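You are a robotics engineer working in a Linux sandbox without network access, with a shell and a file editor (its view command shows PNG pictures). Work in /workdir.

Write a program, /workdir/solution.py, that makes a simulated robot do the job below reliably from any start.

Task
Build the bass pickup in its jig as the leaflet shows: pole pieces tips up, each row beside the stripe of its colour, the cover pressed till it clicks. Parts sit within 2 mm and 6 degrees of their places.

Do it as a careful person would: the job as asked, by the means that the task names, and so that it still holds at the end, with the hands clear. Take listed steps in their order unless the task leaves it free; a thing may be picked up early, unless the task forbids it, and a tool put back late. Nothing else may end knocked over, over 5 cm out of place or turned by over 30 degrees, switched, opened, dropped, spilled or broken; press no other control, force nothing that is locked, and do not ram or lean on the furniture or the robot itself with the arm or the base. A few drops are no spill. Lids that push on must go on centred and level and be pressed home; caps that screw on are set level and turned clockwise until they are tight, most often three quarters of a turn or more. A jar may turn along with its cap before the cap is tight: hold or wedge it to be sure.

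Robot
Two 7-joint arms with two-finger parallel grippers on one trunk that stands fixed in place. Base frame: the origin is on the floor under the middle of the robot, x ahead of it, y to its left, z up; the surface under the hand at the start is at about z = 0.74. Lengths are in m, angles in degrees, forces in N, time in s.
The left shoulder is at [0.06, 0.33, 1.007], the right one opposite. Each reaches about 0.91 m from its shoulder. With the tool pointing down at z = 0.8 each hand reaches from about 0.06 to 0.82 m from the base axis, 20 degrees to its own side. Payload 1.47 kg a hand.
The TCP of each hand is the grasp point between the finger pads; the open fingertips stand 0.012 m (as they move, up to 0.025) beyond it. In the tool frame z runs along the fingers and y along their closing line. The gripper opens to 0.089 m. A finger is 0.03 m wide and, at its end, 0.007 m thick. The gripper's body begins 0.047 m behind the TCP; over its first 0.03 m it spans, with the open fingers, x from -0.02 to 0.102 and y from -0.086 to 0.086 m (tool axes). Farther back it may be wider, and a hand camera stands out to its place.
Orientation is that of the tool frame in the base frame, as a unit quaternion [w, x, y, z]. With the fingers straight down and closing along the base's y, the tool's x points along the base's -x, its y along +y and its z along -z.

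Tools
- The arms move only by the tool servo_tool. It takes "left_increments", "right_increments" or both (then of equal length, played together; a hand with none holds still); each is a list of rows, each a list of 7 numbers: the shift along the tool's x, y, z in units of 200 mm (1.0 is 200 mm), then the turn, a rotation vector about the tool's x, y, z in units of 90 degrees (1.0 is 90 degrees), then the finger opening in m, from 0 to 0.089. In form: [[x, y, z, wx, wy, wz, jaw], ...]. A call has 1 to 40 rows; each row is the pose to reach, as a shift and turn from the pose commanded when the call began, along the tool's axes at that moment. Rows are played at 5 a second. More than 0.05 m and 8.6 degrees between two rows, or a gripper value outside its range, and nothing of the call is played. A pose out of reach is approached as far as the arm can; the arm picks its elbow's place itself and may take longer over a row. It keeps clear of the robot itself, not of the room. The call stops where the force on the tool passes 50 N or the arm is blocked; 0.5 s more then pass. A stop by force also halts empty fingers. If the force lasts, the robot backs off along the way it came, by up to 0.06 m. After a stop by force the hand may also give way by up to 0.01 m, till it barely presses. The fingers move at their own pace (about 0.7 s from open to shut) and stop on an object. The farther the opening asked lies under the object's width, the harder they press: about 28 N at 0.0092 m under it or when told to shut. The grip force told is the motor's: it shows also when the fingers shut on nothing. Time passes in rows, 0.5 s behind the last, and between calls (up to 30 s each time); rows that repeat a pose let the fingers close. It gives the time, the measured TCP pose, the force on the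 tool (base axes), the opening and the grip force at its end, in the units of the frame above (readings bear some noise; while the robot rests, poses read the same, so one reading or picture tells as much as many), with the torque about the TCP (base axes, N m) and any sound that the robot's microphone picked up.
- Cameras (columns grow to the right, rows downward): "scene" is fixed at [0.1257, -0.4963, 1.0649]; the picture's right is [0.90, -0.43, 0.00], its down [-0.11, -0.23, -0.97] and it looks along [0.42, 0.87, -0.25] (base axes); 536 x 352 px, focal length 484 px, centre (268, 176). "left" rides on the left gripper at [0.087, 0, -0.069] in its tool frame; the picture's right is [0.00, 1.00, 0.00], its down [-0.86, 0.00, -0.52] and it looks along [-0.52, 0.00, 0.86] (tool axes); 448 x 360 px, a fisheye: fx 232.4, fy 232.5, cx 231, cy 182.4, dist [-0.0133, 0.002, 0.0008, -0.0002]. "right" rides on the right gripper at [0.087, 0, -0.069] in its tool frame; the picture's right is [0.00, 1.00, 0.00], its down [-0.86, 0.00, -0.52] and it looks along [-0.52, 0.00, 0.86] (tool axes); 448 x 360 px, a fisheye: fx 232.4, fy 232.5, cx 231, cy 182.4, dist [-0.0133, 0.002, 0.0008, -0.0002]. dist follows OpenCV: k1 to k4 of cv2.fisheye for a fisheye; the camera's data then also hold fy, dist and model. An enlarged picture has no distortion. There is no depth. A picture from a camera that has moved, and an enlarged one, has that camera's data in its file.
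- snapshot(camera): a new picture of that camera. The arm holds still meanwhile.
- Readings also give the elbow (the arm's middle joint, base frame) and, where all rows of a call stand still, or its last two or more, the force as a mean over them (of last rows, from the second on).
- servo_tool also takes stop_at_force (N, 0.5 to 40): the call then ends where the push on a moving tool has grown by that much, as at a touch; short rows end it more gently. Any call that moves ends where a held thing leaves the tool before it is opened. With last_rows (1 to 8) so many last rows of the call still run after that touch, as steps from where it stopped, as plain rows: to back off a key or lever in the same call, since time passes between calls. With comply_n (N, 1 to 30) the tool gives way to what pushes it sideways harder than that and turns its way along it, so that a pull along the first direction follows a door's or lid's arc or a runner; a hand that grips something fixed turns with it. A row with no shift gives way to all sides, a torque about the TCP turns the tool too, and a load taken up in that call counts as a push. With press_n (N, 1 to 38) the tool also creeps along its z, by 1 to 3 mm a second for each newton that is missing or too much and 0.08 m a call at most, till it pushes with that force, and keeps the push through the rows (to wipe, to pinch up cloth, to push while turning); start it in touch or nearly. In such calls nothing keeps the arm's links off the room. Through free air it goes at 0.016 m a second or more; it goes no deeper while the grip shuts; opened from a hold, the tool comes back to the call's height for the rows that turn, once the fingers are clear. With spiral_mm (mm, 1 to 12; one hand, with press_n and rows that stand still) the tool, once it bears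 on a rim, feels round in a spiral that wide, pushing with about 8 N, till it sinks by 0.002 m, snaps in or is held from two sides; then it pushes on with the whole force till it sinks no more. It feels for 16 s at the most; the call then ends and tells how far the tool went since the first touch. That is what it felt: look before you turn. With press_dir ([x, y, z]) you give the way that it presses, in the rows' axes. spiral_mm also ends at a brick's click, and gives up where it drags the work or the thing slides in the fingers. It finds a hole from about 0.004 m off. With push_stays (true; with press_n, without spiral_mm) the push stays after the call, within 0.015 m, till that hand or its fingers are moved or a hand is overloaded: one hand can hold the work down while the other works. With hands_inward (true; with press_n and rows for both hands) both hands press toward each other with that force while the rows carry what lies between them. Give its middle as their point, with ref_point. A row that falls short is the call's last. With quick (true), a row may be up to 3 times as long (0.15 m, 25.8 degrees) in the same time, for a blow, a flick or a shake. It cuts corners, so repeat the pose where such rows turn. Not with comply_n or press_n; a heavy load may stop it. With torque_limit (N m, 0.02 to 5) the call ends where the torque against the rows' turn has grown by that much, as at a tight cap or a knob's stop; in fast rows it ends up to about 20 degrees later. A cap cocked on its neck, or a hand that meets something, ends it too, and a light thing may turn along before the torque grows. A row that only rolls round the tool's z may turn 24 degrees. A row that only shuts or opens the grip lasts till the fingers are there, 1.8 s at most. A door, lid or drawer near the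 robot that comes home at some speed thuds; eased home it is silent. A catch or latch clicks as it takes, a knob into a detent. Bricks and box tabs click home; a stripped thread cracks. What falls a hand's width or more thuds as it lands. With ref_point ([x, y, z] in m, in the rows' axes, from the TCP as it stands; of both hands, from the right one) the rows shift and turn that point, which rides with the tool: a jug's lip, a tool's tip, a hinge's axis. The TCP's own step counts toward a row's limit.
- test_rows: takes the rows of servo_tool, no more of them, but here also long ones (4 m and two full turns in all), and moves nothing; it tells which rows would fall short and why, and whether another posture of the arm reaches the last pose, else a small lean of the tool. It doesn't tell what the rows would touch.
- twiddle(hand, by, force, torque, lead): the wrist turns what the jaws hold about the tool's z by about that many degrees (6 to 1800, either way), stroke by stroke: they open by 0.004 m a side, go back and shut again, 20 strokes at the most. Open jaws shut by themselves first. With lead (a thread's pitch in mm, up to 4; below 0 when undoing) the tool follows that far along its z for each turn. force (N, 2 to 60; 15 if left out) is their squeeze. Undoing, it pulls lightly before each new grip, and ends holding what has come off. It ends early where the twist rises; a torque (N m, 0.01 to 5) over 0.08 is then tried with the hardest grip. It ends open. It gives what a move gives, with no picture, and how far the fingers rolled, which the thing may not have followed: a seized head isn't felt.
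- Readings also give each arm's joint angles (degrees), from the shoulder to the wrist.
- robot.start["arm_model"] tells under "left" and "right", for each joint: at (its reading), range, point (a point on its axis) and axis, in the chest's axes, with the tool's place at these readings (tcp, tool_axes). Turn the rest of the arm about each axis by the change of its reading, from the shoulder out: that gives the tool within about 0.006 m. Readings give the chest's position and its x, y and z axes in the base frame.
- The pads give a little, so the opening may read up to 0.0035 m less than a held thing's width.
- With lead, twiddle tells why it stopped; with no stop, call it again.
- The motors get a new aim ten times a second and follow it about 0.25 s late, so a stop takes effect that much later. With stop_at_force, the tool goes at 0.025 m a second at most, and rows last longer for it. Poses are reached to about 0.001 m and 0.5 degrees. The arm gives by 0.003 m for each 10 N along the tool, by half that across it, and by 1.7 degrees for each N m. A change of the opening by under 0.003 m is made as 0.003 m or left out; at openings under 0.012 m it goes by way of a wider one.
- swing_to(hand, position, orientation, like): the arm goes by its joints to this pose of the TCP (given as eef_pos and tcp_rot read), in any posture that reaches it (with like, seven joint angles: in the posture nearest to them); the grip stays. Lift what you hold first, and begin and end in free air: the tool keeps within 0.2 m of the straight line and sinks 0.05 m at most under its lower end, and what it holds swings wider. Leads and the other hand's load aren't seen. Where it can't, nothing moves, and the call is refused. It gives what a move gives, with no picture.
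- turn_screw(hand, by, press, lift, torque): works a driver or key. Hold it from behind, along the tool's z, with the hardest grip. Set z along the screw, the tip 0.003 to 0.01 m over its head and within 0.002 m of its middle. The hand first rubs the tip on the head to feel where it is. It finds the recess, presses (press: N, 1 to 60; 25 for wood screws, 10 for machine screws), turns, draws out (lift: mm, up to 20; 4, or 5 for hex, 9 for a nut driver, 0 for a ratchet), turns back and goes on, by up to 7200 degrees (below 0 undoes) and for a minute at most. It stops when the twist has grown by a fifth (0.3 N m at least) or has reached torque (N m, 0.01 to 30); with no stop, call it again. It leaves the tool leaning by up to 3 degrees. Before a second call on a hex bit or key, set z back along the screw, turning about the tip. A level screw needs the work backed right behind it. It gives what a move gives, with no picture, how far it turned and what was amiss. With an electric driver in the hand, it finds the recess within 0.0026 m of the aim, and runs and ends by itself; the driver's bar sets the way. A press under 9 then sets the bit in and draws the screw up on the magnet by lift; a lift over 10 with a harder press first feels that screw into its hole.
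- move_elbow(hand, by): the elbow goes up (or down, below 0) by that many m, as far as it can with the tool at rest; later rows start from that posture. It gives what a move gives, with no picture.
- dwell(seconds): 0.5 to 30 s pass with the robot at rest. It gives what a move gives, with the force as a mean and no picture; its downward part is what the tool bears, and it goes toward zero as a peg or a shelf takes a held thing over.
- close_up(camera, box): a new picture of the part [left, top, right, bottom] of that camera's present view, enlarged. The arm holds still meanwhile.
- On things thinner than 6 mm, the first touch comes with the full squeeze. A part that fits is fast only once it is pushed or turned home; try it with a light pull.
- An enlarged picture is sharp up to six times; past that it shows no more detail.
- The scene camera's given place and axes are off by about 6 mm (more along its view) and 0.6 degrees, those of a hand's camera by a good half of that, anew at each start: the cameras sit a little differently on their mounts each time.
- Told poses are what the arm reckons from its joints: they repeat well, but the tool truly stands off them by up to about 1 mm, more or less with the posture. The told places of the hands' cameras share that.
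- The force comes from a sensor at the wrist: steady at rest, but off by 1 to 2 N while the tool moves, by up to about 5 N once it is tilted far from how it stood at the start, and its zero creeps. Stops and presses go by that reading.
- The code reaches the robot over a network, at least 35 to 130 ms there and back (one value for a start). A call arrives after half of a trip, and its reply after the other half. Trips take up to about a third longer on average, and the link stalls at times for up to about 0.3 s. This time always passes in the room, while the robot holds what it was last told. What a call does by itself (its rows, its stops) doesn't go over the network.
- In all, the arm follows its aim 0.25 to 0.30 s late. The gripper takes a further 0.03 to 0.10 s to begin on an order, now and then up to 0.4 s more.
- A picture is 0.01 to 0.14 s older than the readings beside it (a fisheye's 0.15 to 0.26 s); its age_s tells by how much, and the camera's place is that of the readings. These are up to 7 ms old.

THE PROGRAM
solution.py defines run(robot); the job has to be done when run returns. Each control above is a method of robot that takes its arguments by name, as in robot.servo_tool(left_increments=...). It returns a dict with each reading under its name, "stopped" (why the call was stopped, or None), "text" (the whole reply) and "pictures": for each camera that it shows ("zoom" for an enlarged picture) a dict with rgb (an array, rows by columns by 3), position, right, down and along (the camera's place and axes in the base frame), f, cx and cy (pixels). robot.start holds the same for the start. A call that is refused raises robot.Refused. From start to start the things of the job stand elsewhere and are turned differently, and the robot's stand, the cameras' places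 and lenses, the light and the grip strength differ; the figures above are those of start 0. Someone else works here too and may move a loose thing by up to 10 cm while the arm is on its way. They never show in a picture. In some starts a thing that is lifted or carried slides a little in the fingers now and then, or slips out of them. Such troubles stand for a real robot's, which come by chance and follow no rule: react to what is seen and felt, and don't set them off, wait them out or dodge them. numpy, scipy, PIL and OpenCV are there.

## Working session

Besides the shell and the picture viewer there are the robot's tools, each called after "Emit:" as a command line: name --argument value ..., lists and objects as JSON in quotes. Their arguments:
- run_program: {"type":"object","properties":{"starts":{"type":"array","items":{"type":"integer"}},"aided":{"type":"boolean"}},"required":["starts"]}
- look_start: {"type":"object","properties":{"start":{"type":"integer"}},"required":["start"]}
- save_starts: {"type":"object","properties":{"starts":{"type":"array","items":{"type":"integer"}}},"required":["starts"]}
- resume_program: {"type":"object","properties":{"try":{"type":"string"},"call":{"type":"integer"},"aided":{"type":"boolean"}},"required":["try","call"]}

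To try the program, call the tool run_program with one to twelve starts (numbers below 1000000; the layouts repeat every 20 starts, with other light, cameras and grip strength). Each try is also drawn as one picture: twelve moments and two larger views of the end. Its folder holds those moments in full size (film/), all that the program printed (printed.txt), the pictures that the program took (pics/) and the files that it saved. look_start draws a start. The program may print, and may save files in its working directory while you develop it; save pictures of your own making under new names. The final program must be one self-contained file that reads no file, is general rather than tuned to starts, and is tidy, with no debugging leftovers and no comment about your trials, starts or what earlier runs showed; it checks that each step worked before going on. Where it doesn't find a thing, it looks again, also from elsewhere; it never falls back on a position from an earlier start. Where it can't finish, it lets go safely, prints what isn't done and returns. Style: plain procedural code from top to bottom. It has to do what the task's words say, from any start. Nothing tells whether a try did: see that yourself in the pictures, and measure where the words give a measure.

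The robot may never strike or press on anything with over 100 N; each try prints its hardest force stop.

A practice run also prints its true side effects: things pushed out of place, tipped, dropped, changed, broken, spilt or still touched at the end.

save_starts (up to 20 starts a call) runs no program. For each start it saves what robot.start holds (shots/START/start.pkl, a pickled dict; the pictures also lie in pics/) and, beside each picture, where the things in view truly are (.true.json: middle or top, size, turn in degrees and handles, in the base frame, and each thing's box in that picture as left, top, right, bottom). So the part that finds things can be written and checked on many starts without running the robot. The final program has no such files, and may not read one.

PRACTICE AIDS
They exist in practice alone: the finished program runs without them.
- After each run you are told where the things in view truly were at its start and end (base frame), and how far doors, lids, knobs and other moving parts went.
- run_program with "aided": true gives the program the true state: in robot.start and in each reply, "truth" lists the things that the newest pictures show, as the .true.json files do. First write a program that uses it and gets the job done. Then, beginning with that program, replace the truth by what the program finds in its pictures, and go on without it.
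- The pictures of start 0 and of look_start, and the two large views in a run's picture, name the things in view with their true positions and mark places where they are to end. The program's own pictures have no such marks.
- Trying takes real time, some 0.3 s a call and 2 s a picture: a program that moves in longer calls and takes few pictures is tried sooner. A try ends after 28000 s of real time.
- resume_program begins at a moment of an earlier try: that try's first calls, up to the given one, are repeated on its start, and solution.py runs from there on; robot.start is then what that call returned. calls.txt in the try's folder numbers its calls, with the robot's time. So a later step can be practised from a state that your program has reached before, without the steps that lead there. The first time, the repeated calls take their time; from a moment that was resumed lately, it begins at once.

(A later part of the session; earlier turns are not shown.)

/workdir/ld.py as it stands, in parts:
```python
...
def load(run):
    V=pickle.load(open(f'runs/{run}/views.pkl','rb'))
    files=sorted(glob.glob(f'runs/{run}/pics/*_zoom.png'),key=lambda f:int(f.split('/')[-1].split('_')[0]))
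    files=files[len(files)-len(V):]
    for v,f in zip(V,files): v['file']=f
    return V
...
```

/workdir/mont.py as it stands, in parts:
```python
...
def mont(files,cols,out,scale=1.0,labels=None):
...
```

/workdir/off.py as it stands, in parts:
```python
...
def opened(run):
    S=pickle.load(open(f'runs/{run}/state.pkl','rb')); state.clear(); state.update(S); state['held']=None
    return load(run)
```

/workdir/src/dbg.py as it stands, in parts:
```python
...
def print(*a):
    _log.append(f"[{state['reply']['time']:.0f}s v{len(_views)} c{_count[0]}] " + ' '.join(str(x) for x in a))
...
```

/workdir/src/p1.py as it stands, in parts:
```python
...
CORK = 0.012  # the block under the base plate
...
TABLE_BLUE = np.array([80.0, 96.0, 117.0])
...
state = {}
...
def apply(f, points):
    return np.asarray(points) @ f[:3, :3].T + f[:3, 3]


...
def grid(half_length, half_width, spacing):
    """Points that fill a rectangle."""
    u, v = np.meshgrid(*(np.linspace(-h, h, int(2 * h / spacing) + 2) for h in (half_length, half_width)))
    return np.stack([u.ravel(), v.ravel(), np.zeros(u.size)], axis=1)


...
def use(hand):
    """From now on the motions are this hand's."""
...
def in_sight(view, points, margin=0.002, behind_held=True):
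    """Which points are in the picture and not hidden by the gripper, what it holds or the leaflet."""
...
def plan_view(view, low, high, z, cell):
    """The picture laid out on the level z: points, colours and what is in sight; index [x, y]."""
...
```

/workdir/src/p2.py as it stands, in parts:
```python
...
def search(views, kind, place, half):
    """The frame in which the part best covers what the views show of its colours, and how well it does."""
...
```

```bash
cd /workdir && cat src/dbg.py src/d.py src/d2.py src/t7.py; cat t_hunt.py; cat show.py; cat dg.py; cp -r src src_bak5
```

```text
# ======== development hooks
import pickle, time, sys, zlib
_snaps = {}
def restore(robot, folder, call):
    snaps = pickle.load(open(f'/workdir/runs/{folder}/snaps.pkl', 'rb'))
    state.update(pickle.loads(zlib.decompress(snaps[call])), robot=robot, lens=snaps['lens'])
    _snaps.update({k: v for k, v in snaps.items() if k != 'lens' and k < call})
    _count[0] = call
_views = []
_log = []
VERBOSE = globals().get('VERBOSE', False)
def print(*a):
    _log.append(f"[{state['reply']['time']:.0f}s v{len(_views)} c{_count[0]}] " + ' '.join(str(x) for x in a))
def off_plan(angles):
    d = np.array(reading('joint angles')) - angles
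    return ('   off plan', np.round(angles), np.round(d)) if abs(d).max() > 5 else None
_as_view = as_view
def as_view(picture):
    v = _as_view(picture)
    f = sys._getframe(1); names = []
    while f and len(names) < 6:
        names.append(f.f_code.co_name); f = f.f_back
    _views.append(dict({k: x for k, x in v.items() if k != 'rgb'}, gain=state.get('gain', 1), caller=names, table=state['table'], jig=state.get('jig'), time=state['reply']['time'],
                       built=list(state['built']), things=[dict(t) for t in state['things']], leaflet=state['leaflet'], call=_count[0], truth=_truth[0]))
    v['n'] = len(_views) - 1
    return v
_count = [0]
_truth = [None]
DROPS = globals().get('DROPS', 0)
_dropped = {}
_first = {}
def described(kind, f):
    c = middle_of(kind, f); a = f[:3, 2] if kind in POLES else f[:3, 0]
    s = f"{(c * 1000).round(1)} tilt {np.degrees(np.arccos(f[2, 2])):.0f} yaw {np.degrees(np.arctan2(a[1], a[0])):.0f}"
    name = dict(plate='brass', coil='pickup coil', red='red-', blue='blue-', cover='eight')[kind]
    T = [t for t in _truth[0] or [] if t['name'].startswith(name)]
    if T:
        t = min(T, key=lambda t: np.linalg.norm(np.array(t['centre']) - c))
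        s += f" TRUE err {((c - t['centre']) * 1000).round(1)} tilt {t['tilt']} yaw {t['yaw']}"
    return s
def _drop(robot, name, k):
    f = sys._getframe(2); names = []
    while f:
        names.append(f.f_code.co_name); f = f.f_back
    n = len(state['built'])
    if not DROPS or not state['held'] or name not in ('swing_to', 'servo_tool') or 'set_jaw' in names or 'feel_down' in names or 'set_aside' in names or _dropped.get(n, 0) >= DROPS:
        return None
    rng = np.random.default_rng([SEED, _count[0], int(robot.start['left_eef_pos'][0] * 1e4)])
    if rng.random() > (0.06 if 'take' in names else 0.5 if 'travel' in names else 0.75):
        return None
    _dropped[n] = _dropped.get(n, 0) + 1
    now = tool(); h = state['hand']
    d = now[:3, :3].T @ (np.array(k['position']) - now[:3, 3]) if name == 'swing_to' else np.array(k[h + '_increments'][-1][:3]) * 0.2
    u = rng.uniform(0, 1) ** (0.5 if 'travel' in names else 1); L = max(np.linalg.norm(d), 1e-4); pace = min(0.022, L / 5)
    m = max(int(u * L / pace), 1)
    rows = [[*(d * min(u + (i - m) * pace / L, 1) / 0.2).tolist(), 0, 0, 0, state['jaw'] if i < m else min(reading('opening') + 0.008, 0.089)] for i in range(1, m + 3)]
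    r = robot.servo_tool(**{h + '_increments': rows[-40:]})
    r = robot.servo_tool(**{h + '_increments': [[0, 0, -0.06, 0, 0, 0, rows[-1][-1]]] * 2 + [[0, 0, -0.06, 0, 0, 0, state['jaw']]] * 6})
    _count[0] += 1
    print('DROP', state['held'][0], names[:3], round(u, 2), apply(np.linalg.inv(state['jig']), now[:3, 3] + now[:3, :3] @ d * u) * 1000)
    return dict(r, stopped='dropped on purpose')
class _Robot:
    def __init__(self, robot):
        self.robot, self.start, self.Refused = robot, robot.start, robot.Refused
    def __getattr__(self, name):
        def call(**k):
            _snaps[_count[0]] = zlib.compress(pickle.dumps({a: b for a, b in state.items() if a not in ('robot', 'lens')} | dict(reply={a: b for a, b in state['reply'].items() if a != 'pictures'})), 1)
            try:
                r = _drop(self.robot, name, k) or getattr(self.robot, name)(**k)
            except self.Refused as e:
                print('   REFUSED', name, {a: np.round(b, 3) for a, b in k.items() if a in ('position', 'like')}, e)
                raise
            _count[0] += 1
            if DROPS and _count[0] - _first.setdefault(len(state['built']), _count[0]) > 260 * DROPS ** 0.7:
                raise SystemExit('too many calls')
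            if name == 'close_up':
                _truth[0] = r.get('truth')
            else:
                sound = [l for l in r['text'].split('\n') if 'sound' in l.lower() or 'heard' in l.lower()]
                if sound or VERBOSE or (r['stopped'] and ('stop_at_force' not in k or 'blocked' in r['stopped'] or 'left the' in r['stopped'])):
                    print('   ', name, r[state['hand'] + '_eef_pos'], 'stopped:', r['stopped'], 'J', r[state['hand'] + '_joint angles'], 'F', r[state['hand'] + '_wrist_force'], sound)
            return r
        return call
_run = run
def run(robot):
    t0 = time.time()
    np.set_printoptions(precision=4, suppress=True, linewidth=200)
    try:
        _run(_Robot(robot))
    finally:
        pickle.dump(dict(_snaps, lens=state['lens']), open('snaps.pkl', 'wb'))
        pickle.dump(_views, open('views.pkl', 'wb'))
        pickle.dump({k: v for k, v in state.items() if k not in ('robot', 'reply', 'lens')}, open('state.pkl', 'wb'))
        print('real', round(time.time() - t0), 'views', len(_views))
        open('log.txt', 'w').write('\n'.join(_log) + '\n')
dbg = print
VERBOSE = True
DROPS = 1
SEED = 1
VERBOSE = True
DROPS = 3
SEED = 2
def build():
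    plate = install("plate", state["jig"] @ frame([0, 0, BED + SIZE["plate"][2]]), 0.002, 0.0015)
    plate = plate @ frame(yaw=180 * (abs(heading(between(state["jig"], plate))) > 90))
    coils = {colour: install("coil", plate @ frame([0, ROW[colour], SIZE["coil"][2]]), 0.008, 0.006)
             for colour in POLES}
    install("cover", plate @ frame([0, 0, SIZE["cover"][2]]), 0.014, 0.003)
    dbg('DONE')
VERBOSE = True
def run(robot):
    restore(robot, '032_start12', 87)
    thing = [t for t in state['things'] if t['kind'] == 'plate'][0]
    drag(thing)
    thing = hunt('plate', state['leads'].pop())
    print(best_grasp(thing))
exec(open('off.py').read())
import time
NAME=dict(plate='brass', coil='pickup coil', red='red-', blue='blue-', cover='eight')
def wire(v,kind,f,col=(0,255,255),im=None):
    if im is None: im=np.clip(v['rgb'][...,::-1]*1.2,0,255).astype(np.uint8).copy()
    a,b,h=SIZE[kind][0]/2,SIZE[kind][1]/2,SIZE[kind][2]
    for z in (0,-h)+((-CAP,) if kind in POLES else ()):
        p=project(v,apply(f,ring(a,b,b if kind=='coil' else 0.00475,0.0006,top=z)[:,:3]))
        for q in p: cv2.circle(im,(int(round(q[0])),int(round(q[1]))),0,col if z>-h else (255,0,255),-1)
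    return im
def desc(kind,f,T=None):
    c=middle_of(kind,f); a=f[:3,2] if kind in POLES else f[:3,0]
    s=f"{(c*1000).round(1)} tilt {np.degrees(np.arccos(f[2,2])):.0f} yaw {np.degrees(np.arctan2(a[1],a[0])):.0f}"
    T=[t for t in T or [] if t['name'].startswith(NAME[kind])]
    if T:
        t=min(T,key=lambda t:np.linalg.norm(np.array(t['centre'])-c)); s+=f" err {((c-t['centre'])*1000).round(1)} true tilt {t['tilt']} yaw {t['yaw']}"
    return s
def hunts(run):
    """(last view number, kind, count) of each hunt phase in the log"""
    import re
    return [(int(m[1]),m[2],int(m[3])) for m in re.finditer(r' v(\d+) c\d+\] hunt (\w+) (\d) ',open(f'runs/{run}/log.txt').read())]
def centre(v):
    e=v['camera'][:3,3]; h,w=v['rgb'].shape[:2]; d=v['camera'][:3,:3]@[(w/2-v['cx'])/v['f'],(h/2-v['cy'])/v['f'],1]
    return e+d*(state['table']+0.01-e[2])/d[2]
def replay(V,n,kind,k=4):
    vs=[rgb(v) for v in V[n-k:n]]; state['things']=vs[-1]['things']; state['built']=vs[-1]['built']
    wide=vs[0]['tool'][2,3]>state['table']+0.13
    place=np.mean([centre(v) for v in vs],axis=0)
    return vs,place,0.12 if wide else SIZE[kind][0]/2+0.02
def show(vs,kind,f):
    ims=[wire(v,kind,f) for v in vs]
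    for v in vs:
        L=evidence(v,kind); ims.append(np.clip(np.dstack([L[1]*150+90,L[1]*150+90,L[0]*70+90]),0,255).astype(np.uint8))
    return ims
if __name__=='__main__':
    V=opened(sys.argv[1]); H={n:(k,c) for n,k,c in hunts(sys.argv[1])}; ims=[]
    for n in map(int,sys.argv[2:]):
        kind,c=H[n]; vs,place,half=replay(V,n,kind,c); f,m=search(vs,kind,place,half); print(n,desc(kind,f,vs[-1]['truth']),round(m,2)); ims+=show(vs,kind,f)
    mont(ims,8 if len(ims)>8 else 4,'tmp/m.png',0.55 if len(ims)>8 else 0.9)
"""show.py run n1 n2 ... : montage of views; suffix h draws the held model"""
import sys
exec(open('src/p1.py').read())
from ld import *
from mont import mont
V=load(sys.argv[1]); ims=[];lab=[]
for a in sys.argv[2:]:
    n=int(a.rstrip('h')); v=rgb(V[n]); state['leaflet']=v['leaflet']
    if a.endswith('h') and v['held']:
        k,g=v['held']; ims.append(draw(globals(),v,k,v['tool']@g,True))
    else: ims.append(cv2.imread(v['file']))
    lab.append(f"{n} {v['caller'][1]}")
mont(ims,min(len(ims),4),'tmp/m.png',1.0 if len(ims)<=4 else 0.85,lab)
import sys,glob,re
for d in sorted(glob.glob(f'runs/{sys.argv[1]}*'),key=lambda d:int(d.split('start')[1])):
    print('==',d[5:]); last=''
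    for l in open(d+'/log.txt'):
        l=re.sub(r'\s+',' ',l.replace('np.','').replace('array','').replace('float64','')).strip(); keep=False
        num=lambda p:float(re.search(p+r' (-?[\d.]+)',l).group(1))
        if re.search('DROP |NOT ARR|drag|hunt|BUMP|NO GRASP|not sighted|LOST|set aside|NO ROUTE|after drop|Not done|DONE|REFUSED|blocked|rescue|stir|real |cover felt',l): keep=True
        elif ' down ' in l: keep=int(l.split(' down ')[1].split()[1])>0 or 'False' in l
        elif 'first look' in l: keep=num('moved')>0.005
        elif 'second look' in l: keep=num('share')<0.6 or abs(num('height'))>1.5
        elif ' held ' in l and 'change' in l: keep=float(l.split(' held ')[1].split()[1])>0.002 or num('share')<0.75
        elif ' inspect ' in l: keep=num('share')<0.5 or max(abs(float(x)) for x in re.search(r'\[([^\]s]*)\]',l[l.index('inspect'):]).group(1).split())>1.5
        elif ' felt ' in l and 'calib' not in l: keep=abs(num('felt'))>0.7
        elif 'stopped: ' in l: keep=not re.search('stopped: None|changed by as much|left the tool|on purpose',l) or ("['heard" in l and 'snap' not in l)
        if ' hunt ' in l and ' fit ' not in l and ' share ' not in l and num('merit')>0.4: keep=False
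        if 'LOST' in l and last and 'DROP' in last or 'hunt share' in l: keep=False
        l=re.sub(r'(\.\d)\d{3,}',r'\1',l) if 'DROP' in l else re.sub(r'(\.\d\d\d)\d+',r'\1',l); l=re.sub(r"\['[^]]*, '(\w+)'\]",r'\1',l); last=l if keep else last
        if keep: print(' ',l[:int(sys.argv[2]) if len(sys.argv)>2 else 150])
```

```bash
cd /workdir && sed -n 470,520p src/p1.py; cat off.py; python dg.py 035_start14 170 | head -40; grep -n "hunt coil" runs/035_start7/log.txt | cut -c1-200 | head -20; grep -n "hunt coil" runs/035_start11/log.txt | cut -c1-200 | head -20
```

```text
    else:
        scale = 1 / np.maximum(z, 1e-3)
    return np.stack([view["cx"] + view["f"] * x * scale,
                     view["cy"] + view.get("fy", view["f"]) * y * scale], axis=-1) - 0.5


def look(f, half_length, half_width):
    """An enlarged picture of the hand's camera that takes in a rectangle around the frame."""
    if state["swaying"]:
        state.update(reply=state["robot"].dwell(seconds=0.8), swaying=False)
    rows, columns = state["lens"]["rgb"].shape[:2]
    camera = tool() @ state["mount"] @ state["correction"]
    pixels = project(dict(state["lens"], camera=camera), apply(f, grid(half_length, half_width, half_width)))
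    low = np.clip(np.floor(pixels.min(0)), 0, [columns - 30, rows - 30])
    high = np.clip(np.ceil(pixels.max(0)) + 1, low + 30, [columns, rows])
    reply = state["robot"].close_up(camera="left", box=[int(v) for v in (*low, *high)])
    return as_view(reply["pictures"]["zoom"])


def entry(eye, points, low, high):
    """At which share of their length the sight lines from the eye to the points enter the box; 9 if they don't."""
    d = points - eye
    d = np.where(abs(d) < 1e-9, 1e-9, d)
    a, b = (np.array(low) - eye) / d, (np.array(high) - eye) / d
    enter, leave = np.minimum(a, b).max(-1), np.maximum(a, b).min(-1)
    return np.where((enter < leave) & (leave > 0), enter, 9)


def in_sight(view, points, margin=0.002, behind_held=True):
    """Which points are in the picture and not hidden by the gripper, what it holds or the leaflet."""
    pixels = project(view, points)
    seen = (pixels > 2).all(-1) & (pixels < np.array(view["rgb"].shape[1::-1]) - 3).all(-1)
    to_tool = np.linalg.inv(view["tool"])
    eye, local = apply(to_tool, view["camera"][:3, 3]), apply(to_tool, points)
    for low, high in gripper_boxes(view["opening"])[:-1]:
        seen &= entry(eye, local, low - margin, high + margin) > 1
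    if state["leaflet"]:
        face, half = state["leaflet"]
        to_face = np.linalg.inv(face)
        seen &= entry(apply(to_face, view["camera"][:3, 3]), apply(to_face, points), -half, half) > 1
    if view["held"] and behind_held:
        kind, grip = view["held"]
        to_part = np.linalg.inv(grip)
        half = np.array(SIZE[kind]) * (0.5, 0.5, 1) + margin
        seen &= entry(apply(to_part, eye), apply(to_part, local), -half, half * (1, 1, 0) + margin) > 1
    return seen


def plan_view(view, low, high, z, cell):
    """The picture laid out on the level z: points, colours and what is in sight; index [x, y]."""
    x, y = np.meshgrid(np.arange(low[0], high[0], cell), np.arange(low[1], high[1], cell), indexing="ij")
import sys, types, pickle
exec(''.join(open(f'/workdir/src/p{i}.py').read() for i in (1,2,3))); dbg=lambda *a: None
from ld import *
from mont import mont
from tab import truth
np.set_printoptions(precision=3, suppress=True, linewidth=200)
def opened(run):
    S=pickle.load(open(f'runs/{run}/state.pkl','rb')); state.clear(); state.update(S); state['held']=None
    return load(run)
== 035_start14
  [67s v17 c54] LOST plate 0.042 [0.635 0.435 0.794]
  [104s v25 c85] hunt fit [651.6 434.5 754.5] tilt 0 yaw 87 TRUE err [-0.4 0.5 -2.5] tilt 0 yaw -93.0
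  [114s v25 c91] LOST plate 0.041 [0.653 0.434 0.775]
  [151s v33 c121] hunt fit [659.9 434.3 752. ] tilt 21 yaw -92 TRUE err [-1.1 0.3 -3. ] tilt 20 yaw -92.0
  [151s v33 c121] NO GRASP plate [0.660 0.434 0.753]
  [201s v41 c154] hunt fit [659.7 434.4 752.2] tilt 21 yaw 88 TRUE err [-1.3 0.4 -2.8] tilt 20 yaw -92.0
  [201s v41 c154] NO GRASP plate [0.660 0.434 0.753]
  [243s v49 c187] hunt fit [659.8 434.3 752. ] tilt 21 yaw 88 TRUE err [-1.2 0.3 -3. ] tilt 20 yaw -92.0
  [243s v49 c187] NO GRASP plate [0.660 0.434 0.753]
  [285s v57 c220] hunt fit [659.6 434.3 751.9] tilt 21 yaw -92 TRUE err [-1.4 0.3 -3.1] tilt 20 yaw -92.0
  [285s v57 c220] NO GRASP plate [0.660 0.434 0.753]
  [336s v65 c253] hunt fit [659.8 434.5 752.5] tilt 22 yaw -92 TRUE err [-1.2 0.5 -2.5] tilt 20 yaw -92.0
  [336s v65 c253] NO GRASP plate [0.660 0.434 0.753]
  [386s v73 c286] hunt fit [659.7 434.3 752.1] tilt 21 yaw 88 TRUE err [-1.3 0.3 -2.9] tilt 20 yaw -92.0
  [386s v73 c286] NO GRASP plate [0.660 0.434 0.753]
  [429s v81 c319] hunt fit [659.8 434.2 752.1] tilt 21 yaw -92 TRUE err [-1.2 0.2 -2.9] tilt 20 yaw -92.0
  [429s v81 c319] NO GRASP plate [0.660 0.434 0.753]
  [477s v89 c352] hunt fit [659.8 434.3 752.2] tilt 22 yaw -92 TRUE err [-1.2 0.3 -2.8] tilt 20 yaw -92.0
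  [477s v89 c352] NO GRASP plate [0.660 0.434 0.753]
  [527s v97 c385] hunt fit [659.8 434.3 752.2] tilt 21 yaw 88 TRUE err [-1.2 0.3 -2.8] tilt 20 yaw -92.0
  [527s v97 c385] NO GRASP plate [0.660 0.434 0.753]
  [570s v105 c418] hunt fit [659.8 434.3 752.2] tilt 22 yaw 88 TRUE err [-1.2 0.3 -2.8] tilt 20 yaw -92.0
  [570s v105 c418] NO GRASP plate [0.660 0.434 0.753]
  [613s v113 c451] hunt fit [659.7 434.4 752.1] tilt 21 yaw 88 TRUE err [-1.3 0.4 -2.9] tilt 20 yaw -92.0
  [613s v113 c451] NO GRASP plate [0.660 0.434 0.753]
  [657s v121 c484] hunt fit [659.8 434.3 752.1] tilt 21 yaw 88 TRUE err [-1.2 0.3 -2.9] tilt 20 yaw -92.0
  [657s v121 c484] NO GRASP plate [0.660 0.434 0.753]
  [702s v129 c517] hunt fit [659.8 434.2 751.9] tilt 21 yaw -92 TRUE err [-1.2 0.2 -3.1] tilt 20 yaw -92.0
  [702s v129 c517] NO GRASP plate [0.660 0.434 0.753]
  [753s v137 c550] hunt fit [659.7 434.2 752. ] tilt 21 yaw -92 TRUE err [-1.3 0.2 -3. ] tilt 20 yaw -92.0
  [753s v137 c550] NO GRASP plate [0.660 0.434 0.753]
  [775s v138 c562] real 766 views 138
110:[118s v25 c99] hunt coil 4 [638.9  66.1 753.2] tilt 11 yaw -98 TRUE err [-2.1 -0.9  6.2] tilt 0 yaw -98.0 merit 0.75
124:[134s v29 c112] hunt coil 4 [641.1  67.1 748.3] tilt 1 yaw -99 TRUE err [0.1 0.1 1.3] tilt 0 yaw -98.0 merit 0.7
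196:[205s v38 c167] hunt coil 4 [444.9 174.1 748.4] tilt 1 yaw -103 TRUE err [-1.1 -0.9  1.4] tilt 0 yaw -102.0 merit 0.72
209:[221s v42 c179] hunt coil 4 [445.4 174.7 748.5] tilt 2 yaw -103 TRUE err [-0.6 -0.3  1.5] tilt 0 yaw -102.0 merit 0.76
246:[259s v47 c207] hunt coil 4 [418.3 195.8 752.3] tilt 5 yaw 91 TRUE err [ 1.3 -2.2  5.3] tilt 0 yaw -91.0 merit 0.61
259:[276s v51 c219] hunt coil 4 [417.8 197.  754.9] tilt 21 yaw -91 TRUE err [ 0.8 -1.   7.9] tilt 0 yaw -91.0 merit 0.72
320:[336s v58 c266] hunt coil 4 [610.2 173.3 760.3] tilt 33 yaw 84 TRUE err [ 0.2 -0.7  9.3] tilt 90 yaw -95.0 merit 0.23
345:[370s v70 c294] hunt coil 4 [609.5 173.8 759.9] tilt 18 yaw 85 TRUE err [-0.5 -0.2  8.9] tilt 90 yaw -95.0 merit 0.22
358:[389s v74 c306] hunt coil 4 [521.3 175.4 787.7] tilt 102 yaw 148 TRUE err [ 4.3  5.4 17.7] tilt 0 yaw -90.0 merit 0.05
371:[408s v78 c318] hunt coil 4 [588.3 134.1 793.8] tilt 77 yaw -176 TRUE err [-21.7 -39.9  42.8] tilt 90 yaw -95.0 merit 0.05
384:[428s v82 c330] hunt coil 4 [487.7 122.5 788.8] tilt 60 yaw -164 TRUE err [-29.3 -47.5  18.8] tilt 0 yaw -90.0 merit 0.02
398:[452s v86 c343] hunt coil 4 [534.1 262.  799.8] tilt 70 yaw 103 TRUE err [17.1 92.  29.8] tilt 0 yaw -90.0 merit 0.0
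417:[475s v90 c358] hunt coil 4 [502.3 276.8 784.6] tilt 51 yaw -56 TRUE err [-14.7 106.8  14.6] tilt 0 yaw -90.0 merit 0.01
430:[493s v94 c370] hunt coil 4 [ 574.6 -326.3  791.9] tilt 76 yaw -115 TRUE err [  57.6 -496.3   21.9] tilt 0 yaw -90.0 merit 0.02
460:[516s v97 c384] hunt coil 3 [452.6 -74.  795.7] tilt 51 yaw -175 TRUE err [ -64.4 -244.    25.7] tilt 0 yaw -90.0 merit 0.04
115:[124s v26 c102] hunt coil 4 [472.1 261.1 749.9] tilt 3 yaw 0 TRUE err [ 0.1 -0.9  2.9] tilt 180 yaw -180.0 merit 0.65
128:[141s v30 c114] hunt coil 4 [471.9 263.2 752.4] tilt 11 yaw -179 TRUE err [-0.1  1.2  5.4] tilt 180 yaw -180.0 merit 0.77
188:[203s v37 c160] hunt coil 4 [423.8 193.2 757.6] tilt 10 yaw 60 TRUE err [-1.2  1.2  6.6] tilt 90 yaw 62.0 merit 0.22
225:[245s v43 c189] hunt coil 4 [429.7 317.6 748.3] tilt 1 yaw -54 TRUE err [ 0.7 -1.4  1.3] tilt 0 yaw -53.0 merit 0.7
238:[262s v47 c201] hunt coil 4 [428.7 319.  748.2] tilt 1 yaw 126 TRUE err [-0.3 -0.   1.2] tilt 0 yaw -53.0 merit 0.74
295:[323s v61 c253] hunt coil 4 [426.8 195.2 758.8] tilt 23 yaw 71 TRUE err [1.8 3.2 7.8] tilt 90 yaw 62.0 merit 0.22
308:[342s v65 c265] hunt coil 4 [426.1 192.6 753.1] tilt 82 yaw -117 TRUE err [1.1 0.6 2.1] tilt 90 yaw 62.0 merit 0.26
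321:[360s v69 c277] hunt coil 4 [504.8 139.3 797.5] tilt 66 yaw 3 TRUE err [-12.2 -29.7  27.5] tilt 0 yaw -90.0 merit 0.01
334:[380s v73 c289] hunt coil 4 [479.7 120.8 803.3] tilt 66 yaw -128 TRUE err [-37.3 -48.2  33.3] tilt 0 yaw -90.0 merit 0.03
348:[404s v77 c302] hunt coil 4 [457.6 239.7 803.1] tilt 102 yaw 16 TRUE err [32.6 47.7 52.1] tilt 90 yaw 62.0 merit 0.0
366:[429s v81 c317] hunt coil 4 [506.1 277.9 785.5] tilt 50 yaw -52 TRUE err [-10.9 108.9  15.5] tilt 0 yaw -90.0 merit 0.01
379:[446s v85 c329] hunt coil 4 [ 576.6 -324.4  787.3] tilt 76 yaw -125 TRUE err [  59.6 -493.4   17.3] tilt 0 yaw -90.0 merit 0.02
409:[469s v88 c343] hunt coil 3 [ 310.3 -332.3  777.5] tilt 91 yaw -46 TRUE err [-114.7 -524.3   26.5] tilt 90 yaw 62.0 merit 0.01
```

```bash
cd /workdir && python show.py 035_start7 54 55 56 57 && cp tmp/m.png tmp/m1.png && python show.py 035_start11 61 62 63 64 && cp tmp/m.png tmp/m2.png && python show.py 035_start14 29 30 31 32 && cp tmp/m.png tmp/m3.png; sed -n '/c121\] NO GRASP/,/v37/p' runs/035_start14/log.txt | cut -c1-220 | head -20
```

```text
[151s v33 c121] NO GRASP plate [0.6604 0.4343 0.7534]
[151s v33 c122]     servo_tool [0.6213, 0.465, 0.8402] stopped: None J [9.2, 31.1, -26.7, 99.8, 17.0, 53.1, -114.4] F [-0.1, 0.2, 0.2] []
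[154s v33 c122] route 1 [  0.6599   0.4343   0.8527 267.6905   0.    ] J [ 11.  36. -26.  90.  18.  58.  67.]
[154s v33 c123]     swing_to [0.66, 0.4344, 0.8527] stopped: None J [10.7, 36.2, -26.3, 89.6, 17.9, 58.5, 67.0] F [-0.1, 0.3, -0.2] []
[158s v33 c124]     swing_to [0.6596, 0.4343, 0.8023] stopped: None J [9.8, 40.3, -24.6, 91.6, 19.8, 52.6, 65.8] F [-0.3, 0.1, 0.1] []
[160s v33 c125]     servo_tool [0.6602, 0.4338, 0.7799] stopped: None J [9.3, 42.5, -23.8, 91.9, 20.8, 50.1, 65.2] F [0.0, 0.4, 0.1] []
[162s v33 c126]     servo_tool [0.6596, 0.4342, 0.8099] stopped: None J [9.9, 39.5, -24.8, 91.5, 19.4, 53.3, 66.0] F [-0.2, 0.2, 0.2] []
[163s v33 c127]     servo_tool [0.6597, 0.4341, 0.8099] stopped: None J [9.9, 39.5, -24.8, 91.5, 19.4, 53.4, 66.0] F [0.0, 0.4, 0.0] []
[164s v33 c128]     swing_to [0.6602, 0.4343, 0.83] stopped: None J [10.2, 37.8, -25.4, 90.7, 18.5, 55.7, 66.5] F [0.1, -0.2, -0.3] []
[165s v33 c128] route 1 [ 0.5974  0.4643  0.8908 90.      0.    ] J [  19.   25.  -38.  103.   18.   58. -116.]
[165s v33 c129]     swing_to [0.5975, 0.4646, 0.891] stopped: None J [15.9, 23.6, -34.2, 103.5, 15.6, 57.4, -114.4] F [-0.1, 0.1, -0.2] []
[169s v33 c130]     dwell [0.5976, 0.4647, 0.8911] stopped: None J [15.9, 23.6, -34.3, 103.5, 15.6, 57.4, -114.4] F [-0.3, 0.3, -0.2] []
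[171s v34 c131] route 1 [ 0.7098  0.4525  0.8908 90.      0.    ] J [   3.   45.  -22.   68.   16.   71. -108.]
[171s v34 c132]     swing_to [0.7099, 0.4525, 0.8911] stopped: None J [3.8, 45.1, -23.7, 67.2, 17.4, 71.1, -109.1] F [-0.2, 0.2, 0.0] []
[173s v34 c133]     dwell [0.7098, 0.4526, 0.8911] stopped: None J [3.9, 45.0, -23.7, 67.5, 17.4, 70.9, -109.2] F [0.1, -0.1, -0.2] []
[174s v35 c134] route 2 [  0.7234   0.4043   0.8908 270.       0.    ] J [  6.  46. -21.  65.  16.  72.  76.]
[174s v35 c135]     swing_to [0.7168, 0.4282, 0.901] stopped: None J [4.9, 45.3, -22.4, 65.0, 16.3, 72.7, -16.2] F [-0.1, 0.3, -0.2] []
[177s v35 c136]     swing_to [0.7236, 0.4042, 0.8914] stopped: None J [5.8, 46.2, -20.7, 64.5, 15.6, 71.8, 76.3] F [0.0, 0.4, 0.0] []
[180s v35 c137]     dwell [0.7235, 0.4042, 0.8913] stopped: None J [5.8, 46.2, -20.6, 64.5, 15.6, 71.8, 76.2] F [-0.3, 0.4, -0.1] []
[181s v36 c138] route 1 [  0.5974   0.4043   0.8908 270.       0.    ] J [ 28.  23. -41. 106.  18.  57.  70.]
```

View /workdir/tmp/m1.png

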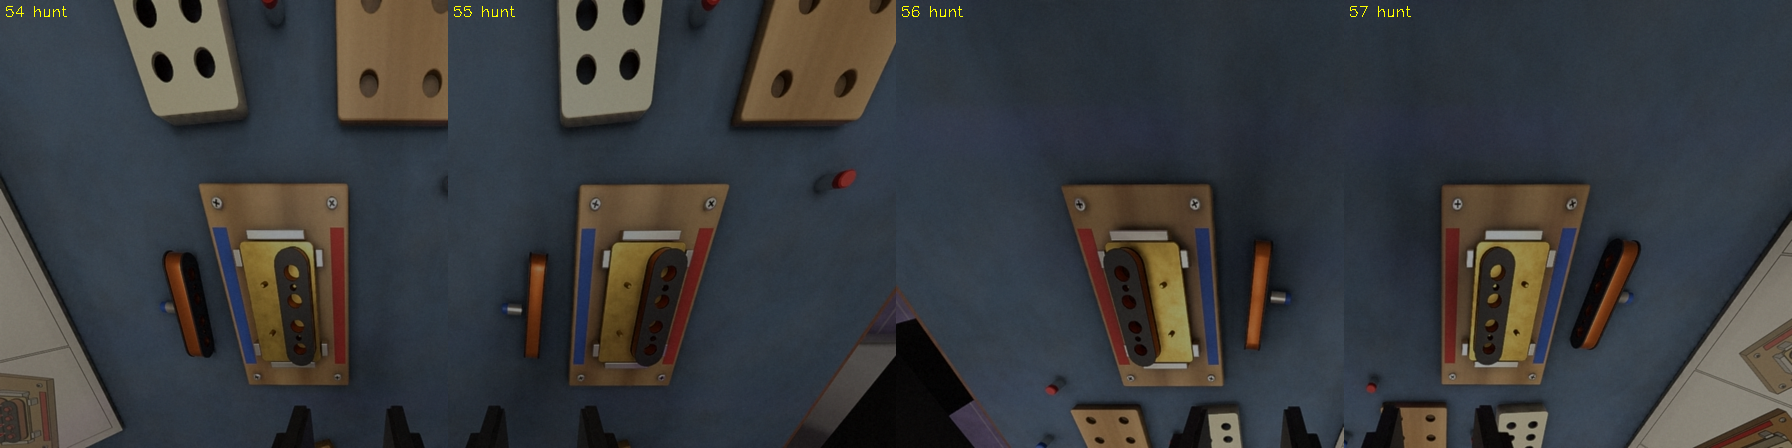

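View /workdir/tmp/m2.png

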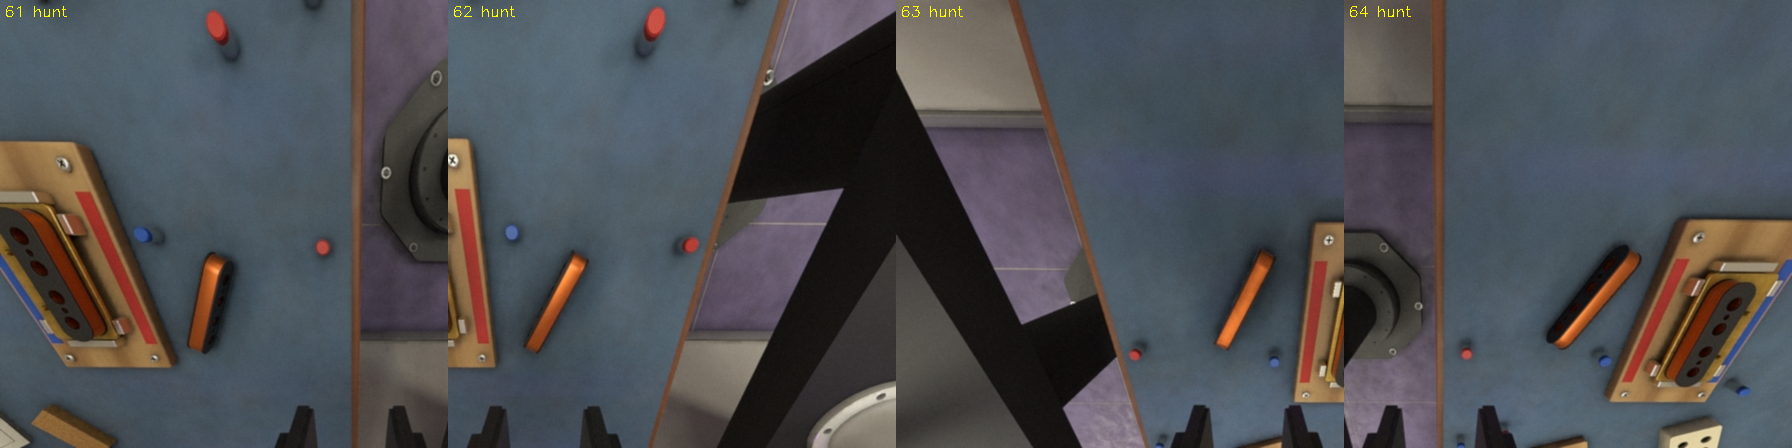

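View /workdir/tmp/m3.png

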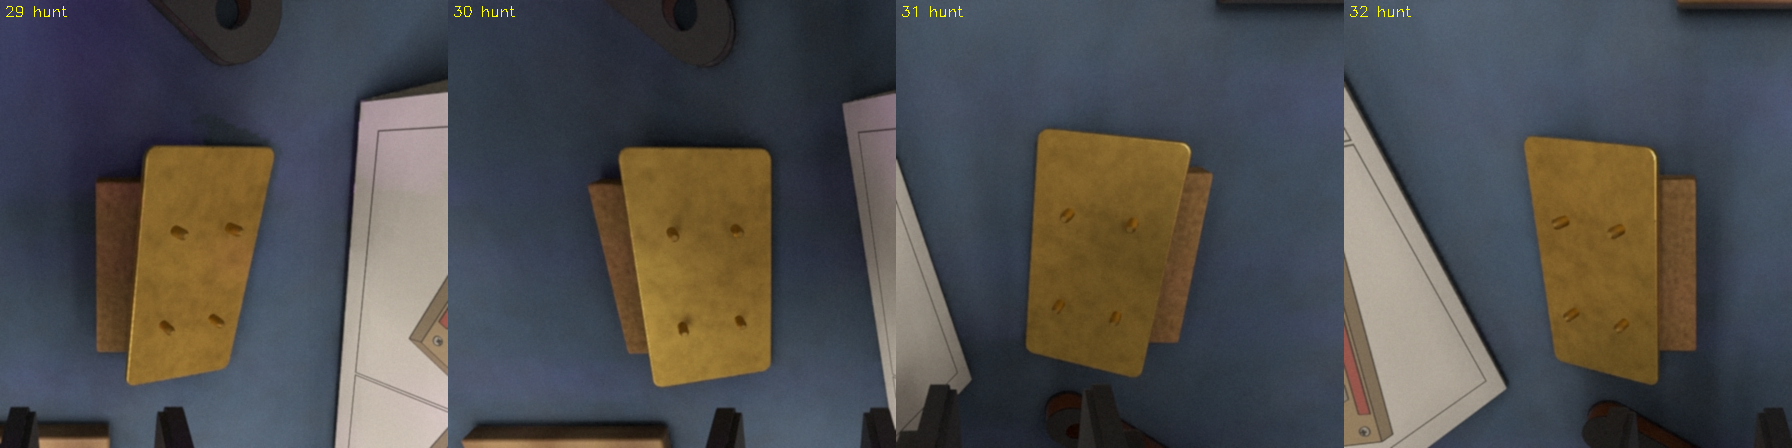

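```bash
cd /workdir && sed -n '/first look plate/,/c56\]/p' runs/035_start14/log.txt | cut -c1-230 | head -20; echo ...; sed -n '/c85\] hunt fit/,/c93\]/p' runs/035_start14/log.txt | cut -c1-230; grep -n "" runs/035_start14/calls.txt | sed -n 50,56p | cut -c1-250; python show.py 035_start14 15 16 21 22
```

```text
[58s v16 c47] first look plate [0.6364 0.435  0.7559] moved 0.0006 [0.6358 0.435  0.7558] share 1.0
[58s v16 c47] way stance [ 0.6358  0.435   0.7721 89.9727  0.    ] least 0.052 width 0.052 opening 0.06 square 1.0 cost 0.0 sink 0.0 gap 0.0359 merit 0.005
[58s v16 c48]     swing_to [0.6355, 0.4368, 0.7929] stopped: None J [11.4, 37.2, -25.7, 98.9, 20.6, 48.6, -113.7] F [0.2, -0.1, -0.6] []
[60s v16 c49]     dwell [0.6356, 0.4366, 0.7928] stopped: None J [11.4, 37.2, -25.7, 98.9, 20.6, 48.6, -113.7] F [-0.1, 0.0, -0.5] []
[62s v17 c50] second look [-0.3225 -0.2243 -0.2066] height -0.7 share 0.83
[62s v17 c51]     servo_tool [0.6352, 0.4346, 0.7863] stopped: None J [11.3, 37.8, -25.3, 99.1, 20.8, 47.8, -113.6] F [0.0, -0.1, -0.5] []
[63s v17 c52]     servo_tool [0.6354, 0.4353, 0.7715] stopped: None J [10.7, 39.3, -24.5, 99.2, 21.4, 46.2, -114.1] F [-0.1, 0.2, -0.1] []
[65s v17 c53]     servo_tool [0.6354, 0.4352, 0.7718] stopped: None J [10.7, 39.3, -24.5, 99.2, 21.4, 46.2, -114.1] F [-0.1, 0.2, 0.4] []
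[66s v17 c53] gripped 0.0519 25.3 dz -0.10827502960086832
[66s v17 c54]     servo_tool [0.635, 0.4351, 0.7948] stopped: None J [11.1, 36.8, -25.2, 98.9, 19.9, 48.8, -113.1] F [-0.7, -0.1, 0.0] []
[67s v17 c54] LOST plate 0.0425 [0.635  0.4351 0.7948]
[67s v17 c55]     servo_tool [0.6358, 0.4342, 0.7981] stopped: stopped in row 1 (left hand): the held thing left the tool; the commanded pose is now the measured one J [11.2, 36.6, -25.3, 98.7, 19.7, 49.3, -112.9] F [0.0, 0.1, 0.0
[68s v17 c56]     servo_tool [0.6355, 0.4343, 0.8096] stopped: None J [11.4, 35.4, -25.6, 98.5, 19.0, 50.5, -112.5] F [-0.2, 0.2, -0.6] []
...
[104s v25 c85] hunt fit [651.6 434.5 754.5] tilt 0 yaw 87 TRUE err [-0.4  0.5 -2.5] tilt 0 yaw -93.0
[104s v25 c85] way stance [ 0.6516  0.4345  0.7763 86.7932  0.    ] least 0.052 width 0.052 opening 0.06 square 1.0 cost 0.0016 sink 0.003 gap 0.0235 merit 0.0034
[104s v25 c86]     servo_tool [0.6131, 0.4647, 0.8383] stopped: None J [10.5, 30.0, -27.9, 102.3, 17.1, 51.8, -114.8] F [-0.1, 0.3, -0.2] []
[107s v25 c86] route 1 [ 0.6536  0.4694  0.8395 86.7932  0.    ] J [   7.   37.  -25.   90.   18.   57. -117.]
[107s v25 c87]     swing_to [0.6536, 0.4691, 0.8392] stopped: None J [6.6, 37.3, -25.2, 89.7, 18.0, 57.3, -117.2] F [-0.5, -0.2, -0.4] []
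[108s v25 c88]     swing_to [0.6517, 0.436, 0.7924] stopped: None J [8.9, 39.5, -23.1, 94.3, 18.9, 50.2, -114.9] F [-0.1, 0.2, -0.1] []
[110s v25 c89]     servo_tool [0.6519, 0.4344, 0.7872] stopped: None J [8.8, 40.0, -22.8, 94.3, 19.1, 49.6, -114.9] F [-0.1, 0.2, -0.2] []
[111s v25 c90]     servo_tool [0.6523, 0.4345, 0.7732] stopped: None J [8.4, 41.4, -22.2, 94.4, 19.5, 48.2, -115.1] F [-0.4, 0.1, -0.1] []
[113s v25 c91]     servo_tool [0.6531, 0.4349, 0.7757] stopped: None J [8.3, 41.3, -22.3, 94.1, 19.4, 48.4, -115.0] F [-0.1, 0.8, 3.2] []
[114s v25 c91] LOST plate 0.0416 [0.6531 0.4349 0.7757]
[114s v25 c92]     servo_tool [0.6514, 0.4342, 0.7844] stopped: None J [8.6, 40.2, -22.5, 94.4, 18.9, 49.4, -114.7] F [-0.1, 0.4, -0.2] []
[115s v25 c93]     servo_tool [0.6516, 0.4342, 0.7859] stopped: None J [8.6, 40.0, -22.5, 94.4, 18.8, 49.5, -114.7] F [-0.2, 0.3, -0.1] []
50:50 61.8 s close_up
51:51 63.4 s servo_tool
52:52 65.0 s servo_tool
53:53 66.3 s servo_tool
54:54 67.1 s servo_tool
55:55 67.7 s servo_tool
56:56 68.5 s servo_tool
```

View /workdir/tmp/m.png

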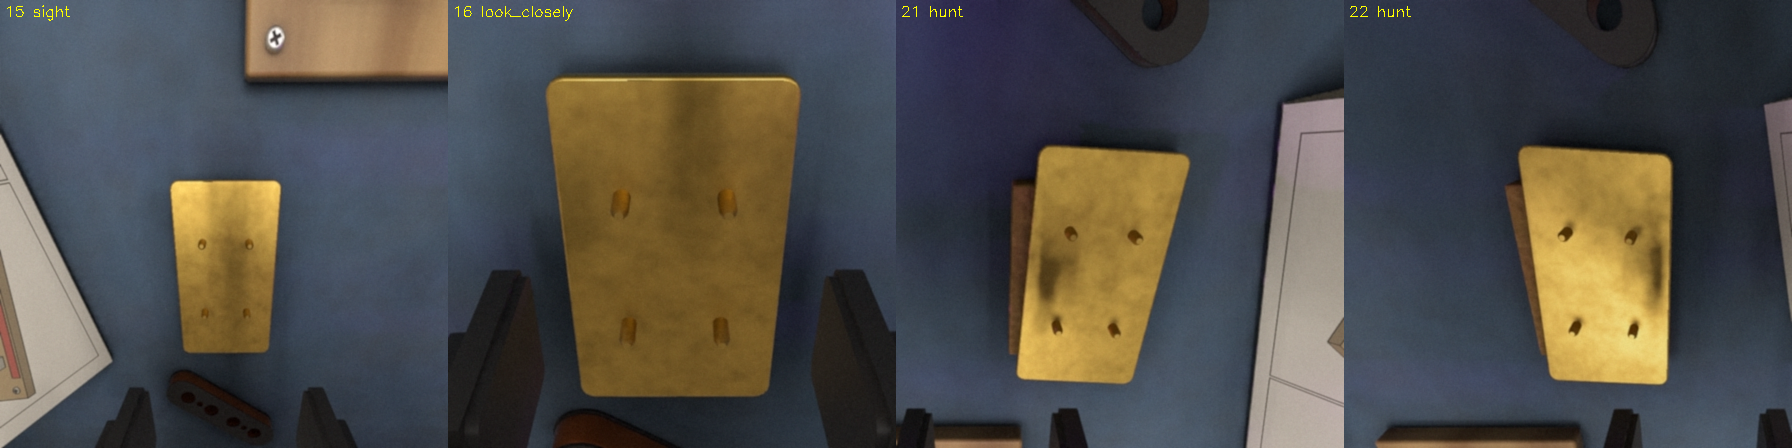

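```bash
cd /workdir && python - <<'E'
import json,glob,re,collections
for s in (0,3,14):
    for f in glob.glob(f'shots/{s}/pics/*.true.json')[:3]:
        T=json.load(open(f)); T=T if isinstance(T,list) else T.get('things',T)
        for t in T:
            if re.search('cork|brass|block',t['name']): print(s,f[-22:],{k:v for k,v in t.items() if k not in('box',)})
        break
c=collections.Counter(); n=0
for f in sorted(glob.glob('runs/*/log.txt')):
    L=open(f).read().split('\n')
    if any('DROP ' in l for l in L): 
        continue
    if not any('DONE' in l or 'Not done' in l for l in L): continue
    n+=1
    for l in L:
        m=re.search(r'LOST (\w+) ([\d.]+) \[(.*)\]',l)
        if m: c[m[1]]+=1; print(f[5:-8],l[:90])
print(n,c)
E
```

```text
0 cs/000_scene.true.json {'name': 'brass base plate', 'centre': [0.514, 0.484, 0.757], 'size': [0.094, 0.052, 0.011], 'yaw': -110.0, 'tilt': 0, 'foot_top_z': [0.752, 0.763]}
0 cs/000_scene.true.json {'name': 'magnet block', 'centre': [0.498, 0.1, 0.745], 'size': [0.12, 0.072, 0.011], 'yaw': -90.0, 'tilt': 0, 'foot_top_z': [0.74, 0.751]}
3 cs/000_scene.true.json {'name': 'brass base plate', 'centre': [0.619, 0.348, 0.757], 'size': [0.094, 0.052, 0.011], 'yaw': -119.0, 'tilt': 0, 'foot_top_z': [0.752, 0.763]}
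3 cs/000_scene.true.json {'name': 'magnet block', 'centre': [0.498, 0.0, 0.745], 'size': [0.12, 0.072, 0.011], 'yaw': -90.0, 'tilt': 0, 'foot_top_z': [0.74, 0.751]}
14 cs/000_scene.true.json {'name': 'brass base plate', 'centre': [0.636, 0.434, 0.757], 'size': [0.094, 0.052, 0.011], 'yaw': -90.0, 'tilt': 0, 'foot_top_z': [0.752, 0.763]}
14 cs/000_scene.true.json {'name': 'magnet block', 'centre': [0.498, 0.1, 0.745], 'size': [0.12, 0.072, 0.011], 'yaw': -90.0, 'tilt': 0, 'foot_top_z': [0.74, 0.751]}
025_start5 [469s v75 c397] LOST blue 0.0 [0.5605 0.2168 0.8277]
029_start1 [73s v17 c56] LOST plate 0.0418 [0.5815 0.2154 0.8266]
029_start1 [208s v36 c165] LOST coil 0.0127 [0.4536 0.2052 0.8384]
029_start1 [259s v44 c200] LOST coil 0.0127 [0.4172 0.219  0.8333]
029_start4 [367s v56 c300] LOST blue 0.0 [ 0.4922 -0.0138  0.8435]
029_start4 [414s v64 c333] LOST blue 0.0 [0.5011 0.0056 0.7654]
029_start5 [133s v25 c109] LOST coil 0.0128 [0.4766 0.4001 0.8494]
031_start15 [71s v17 c55] LOST plate 0.0424 [0.5847 0.409  0.8409]
34 Counter({'blue': 3, 'coil': 3, 'plate': 2})
```

```bash
cd /workdir && cat > t_cu.py <<'E'
exec(open('t_hunt.py').read().split("if __name__")[0])
import matplotlib; matplotlib.use('Agg')
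import matplotlib.pyplot as plt
fig,ax=plt.subplots(2,3,figsize=(15,9))
for a,(run,ns) in zip(ax.ravel(),(('035_start7',(54,55,56,57)),('035_start11',(61,62,63,64)),('035_start14',(29,30,31,32)),('035_start7',(25,26,27,28)),('035_start11',(43,44,45,46)),('035_start7',(47,48,49,50)))):
    V=opened(run)
    px=np.vstack([cv2.GaussianBlur(rgb(V[n])['rgb'],(0,0),0.8)[::2,::2].reshape(-1,3) for n in ns])
    r,g,b=np.log((px+4)/(TABLE_BLUE+4)).T
    a.scatter(r-g,b-g,c=np.clip(px/200,0,1),s=1); a.set_title(run+str(ns[0])); a.set_xlim(-0.4,1.8); a.set_ylim(-1.8,0.6); a.grid()
plt.tight_layout(); plt.savefig('tmp/m.png',dpi=80)
E
python t_cu.py
```

```text
Traceback (most recent call last):
  File "/workdir/t_cu.py", line 2, in <module>
    import matplotlib; matplotlib.use('Agg')
    ^^^^^^^^^^^^^^^^^
ModuleNotFoundError: No module named 'matplotlib'
```

View /workdir/tmp/m.png

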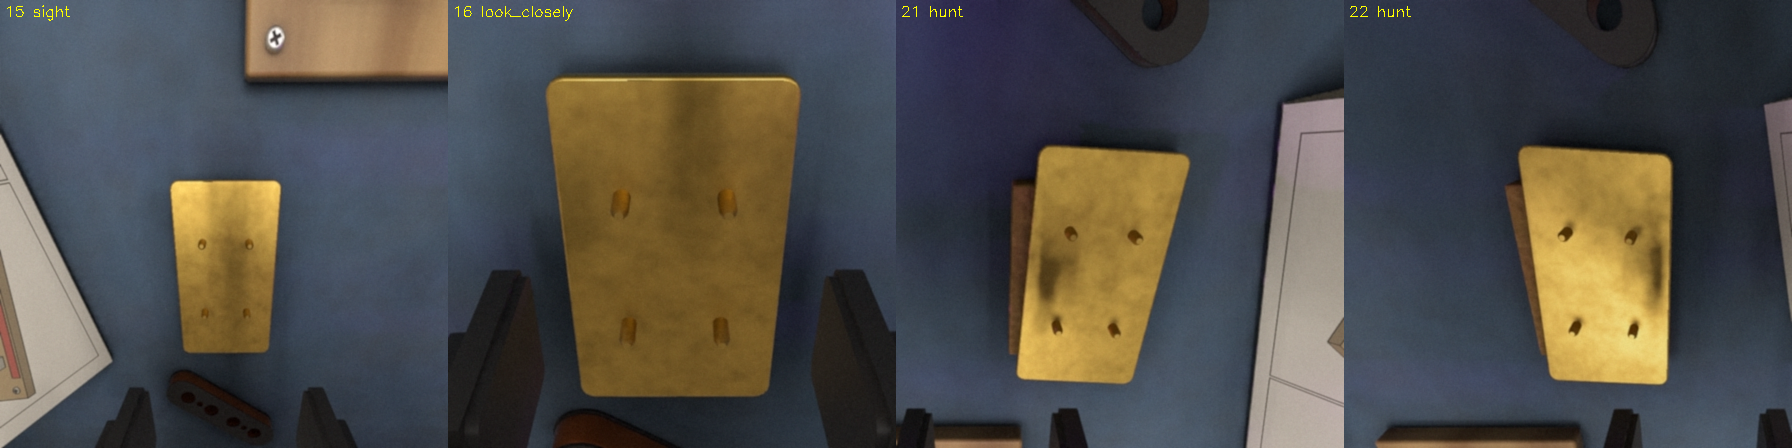

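```bash
cd /workdir && cat > t_cu.py <<'E'
exec(open('t_hunt.py').read().split("if __name__")[0])
ims=[]
for run,ns in (('035_start7',(54,55,56,57)),('035_start11',(61,62,63,64)),('035_start14',(29,30,31,32)),('035_start7',(25,26,27,28))):
    V=opened(run)
    px=np.vstack([cv2.GaussianBlur(rgb(V[n])['rgb'],(0,0),0.8).reshape(-1,3) for n in ns])
    r,g,b=np.log((px+4)/(TABLE_BLUE+4)).T
    im=np.full((448,448,3),255,np.uint8)
    U=lambda w:np.clip((np.asarray(w)+0.4)*200,0,447).astype(int); W=lambda c:np.clip((0.4-np.asarray(c))*200,0,447).astype(int)
    for t in np.arange(-1.8,1.9,0.2):
        im[:,U(t)]=220; im[W(t),:]=220
    im[:,U(0)]=0; im[W(0),:]=0; im[:,U(1)]=128; im[W(-1),:]=128
    im[W(b-g),U(r-g)]=np.clip(px[:,::-1]*1.3,0,255); ims.append(im)
V=opened('035_start14')
for n in (29,32):
    p,im,seen=plan_view(rgb(V[n]),(0.59,0.378),(0.702,0.49),state['table']+CORK,0.00025)
    im=np.clip(im[...,::-1]*1.4,0,255).astype(np.uint8).copy(); im[::40,::4]=255; im[::4,::40]=255; ims.append(im)
V=opened('035_start11')
for n in range(len(V)):
    if V[n]['caller'][1]=='survey' and len(V[n]['built']):
        v=rgb(V[n]); pl=[t for t in V[15]['things'] if t['kind']=='plate'][0]['frame']
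        if in_sight(v,pl[None,:3,3])[0]:
            p,im,seen=plan_view(v,pl[:2,3]-0.056,pl[:2,3]+0.056,state['table']+CORK,0.00025)
            im=np.clip(im[...,::-1]*1.4,0,255).astype(np.uint8).copy(); im[::40,::4]=255; im[::4,::40]=255
            for q in apply(pl,grid(0.035,0.015,0.07)): cv2.circle(im,tuple(((q[:2]-pl[:2,3]+0.056)/0.00025).astype(int)[::-1].tolist()),3,(0,255,0),-1)
            ims.append(im)
mont(ims[:8],4,'tmp/m.png',0.9)
E
python t_cu.py
```

```text
(no output)
```

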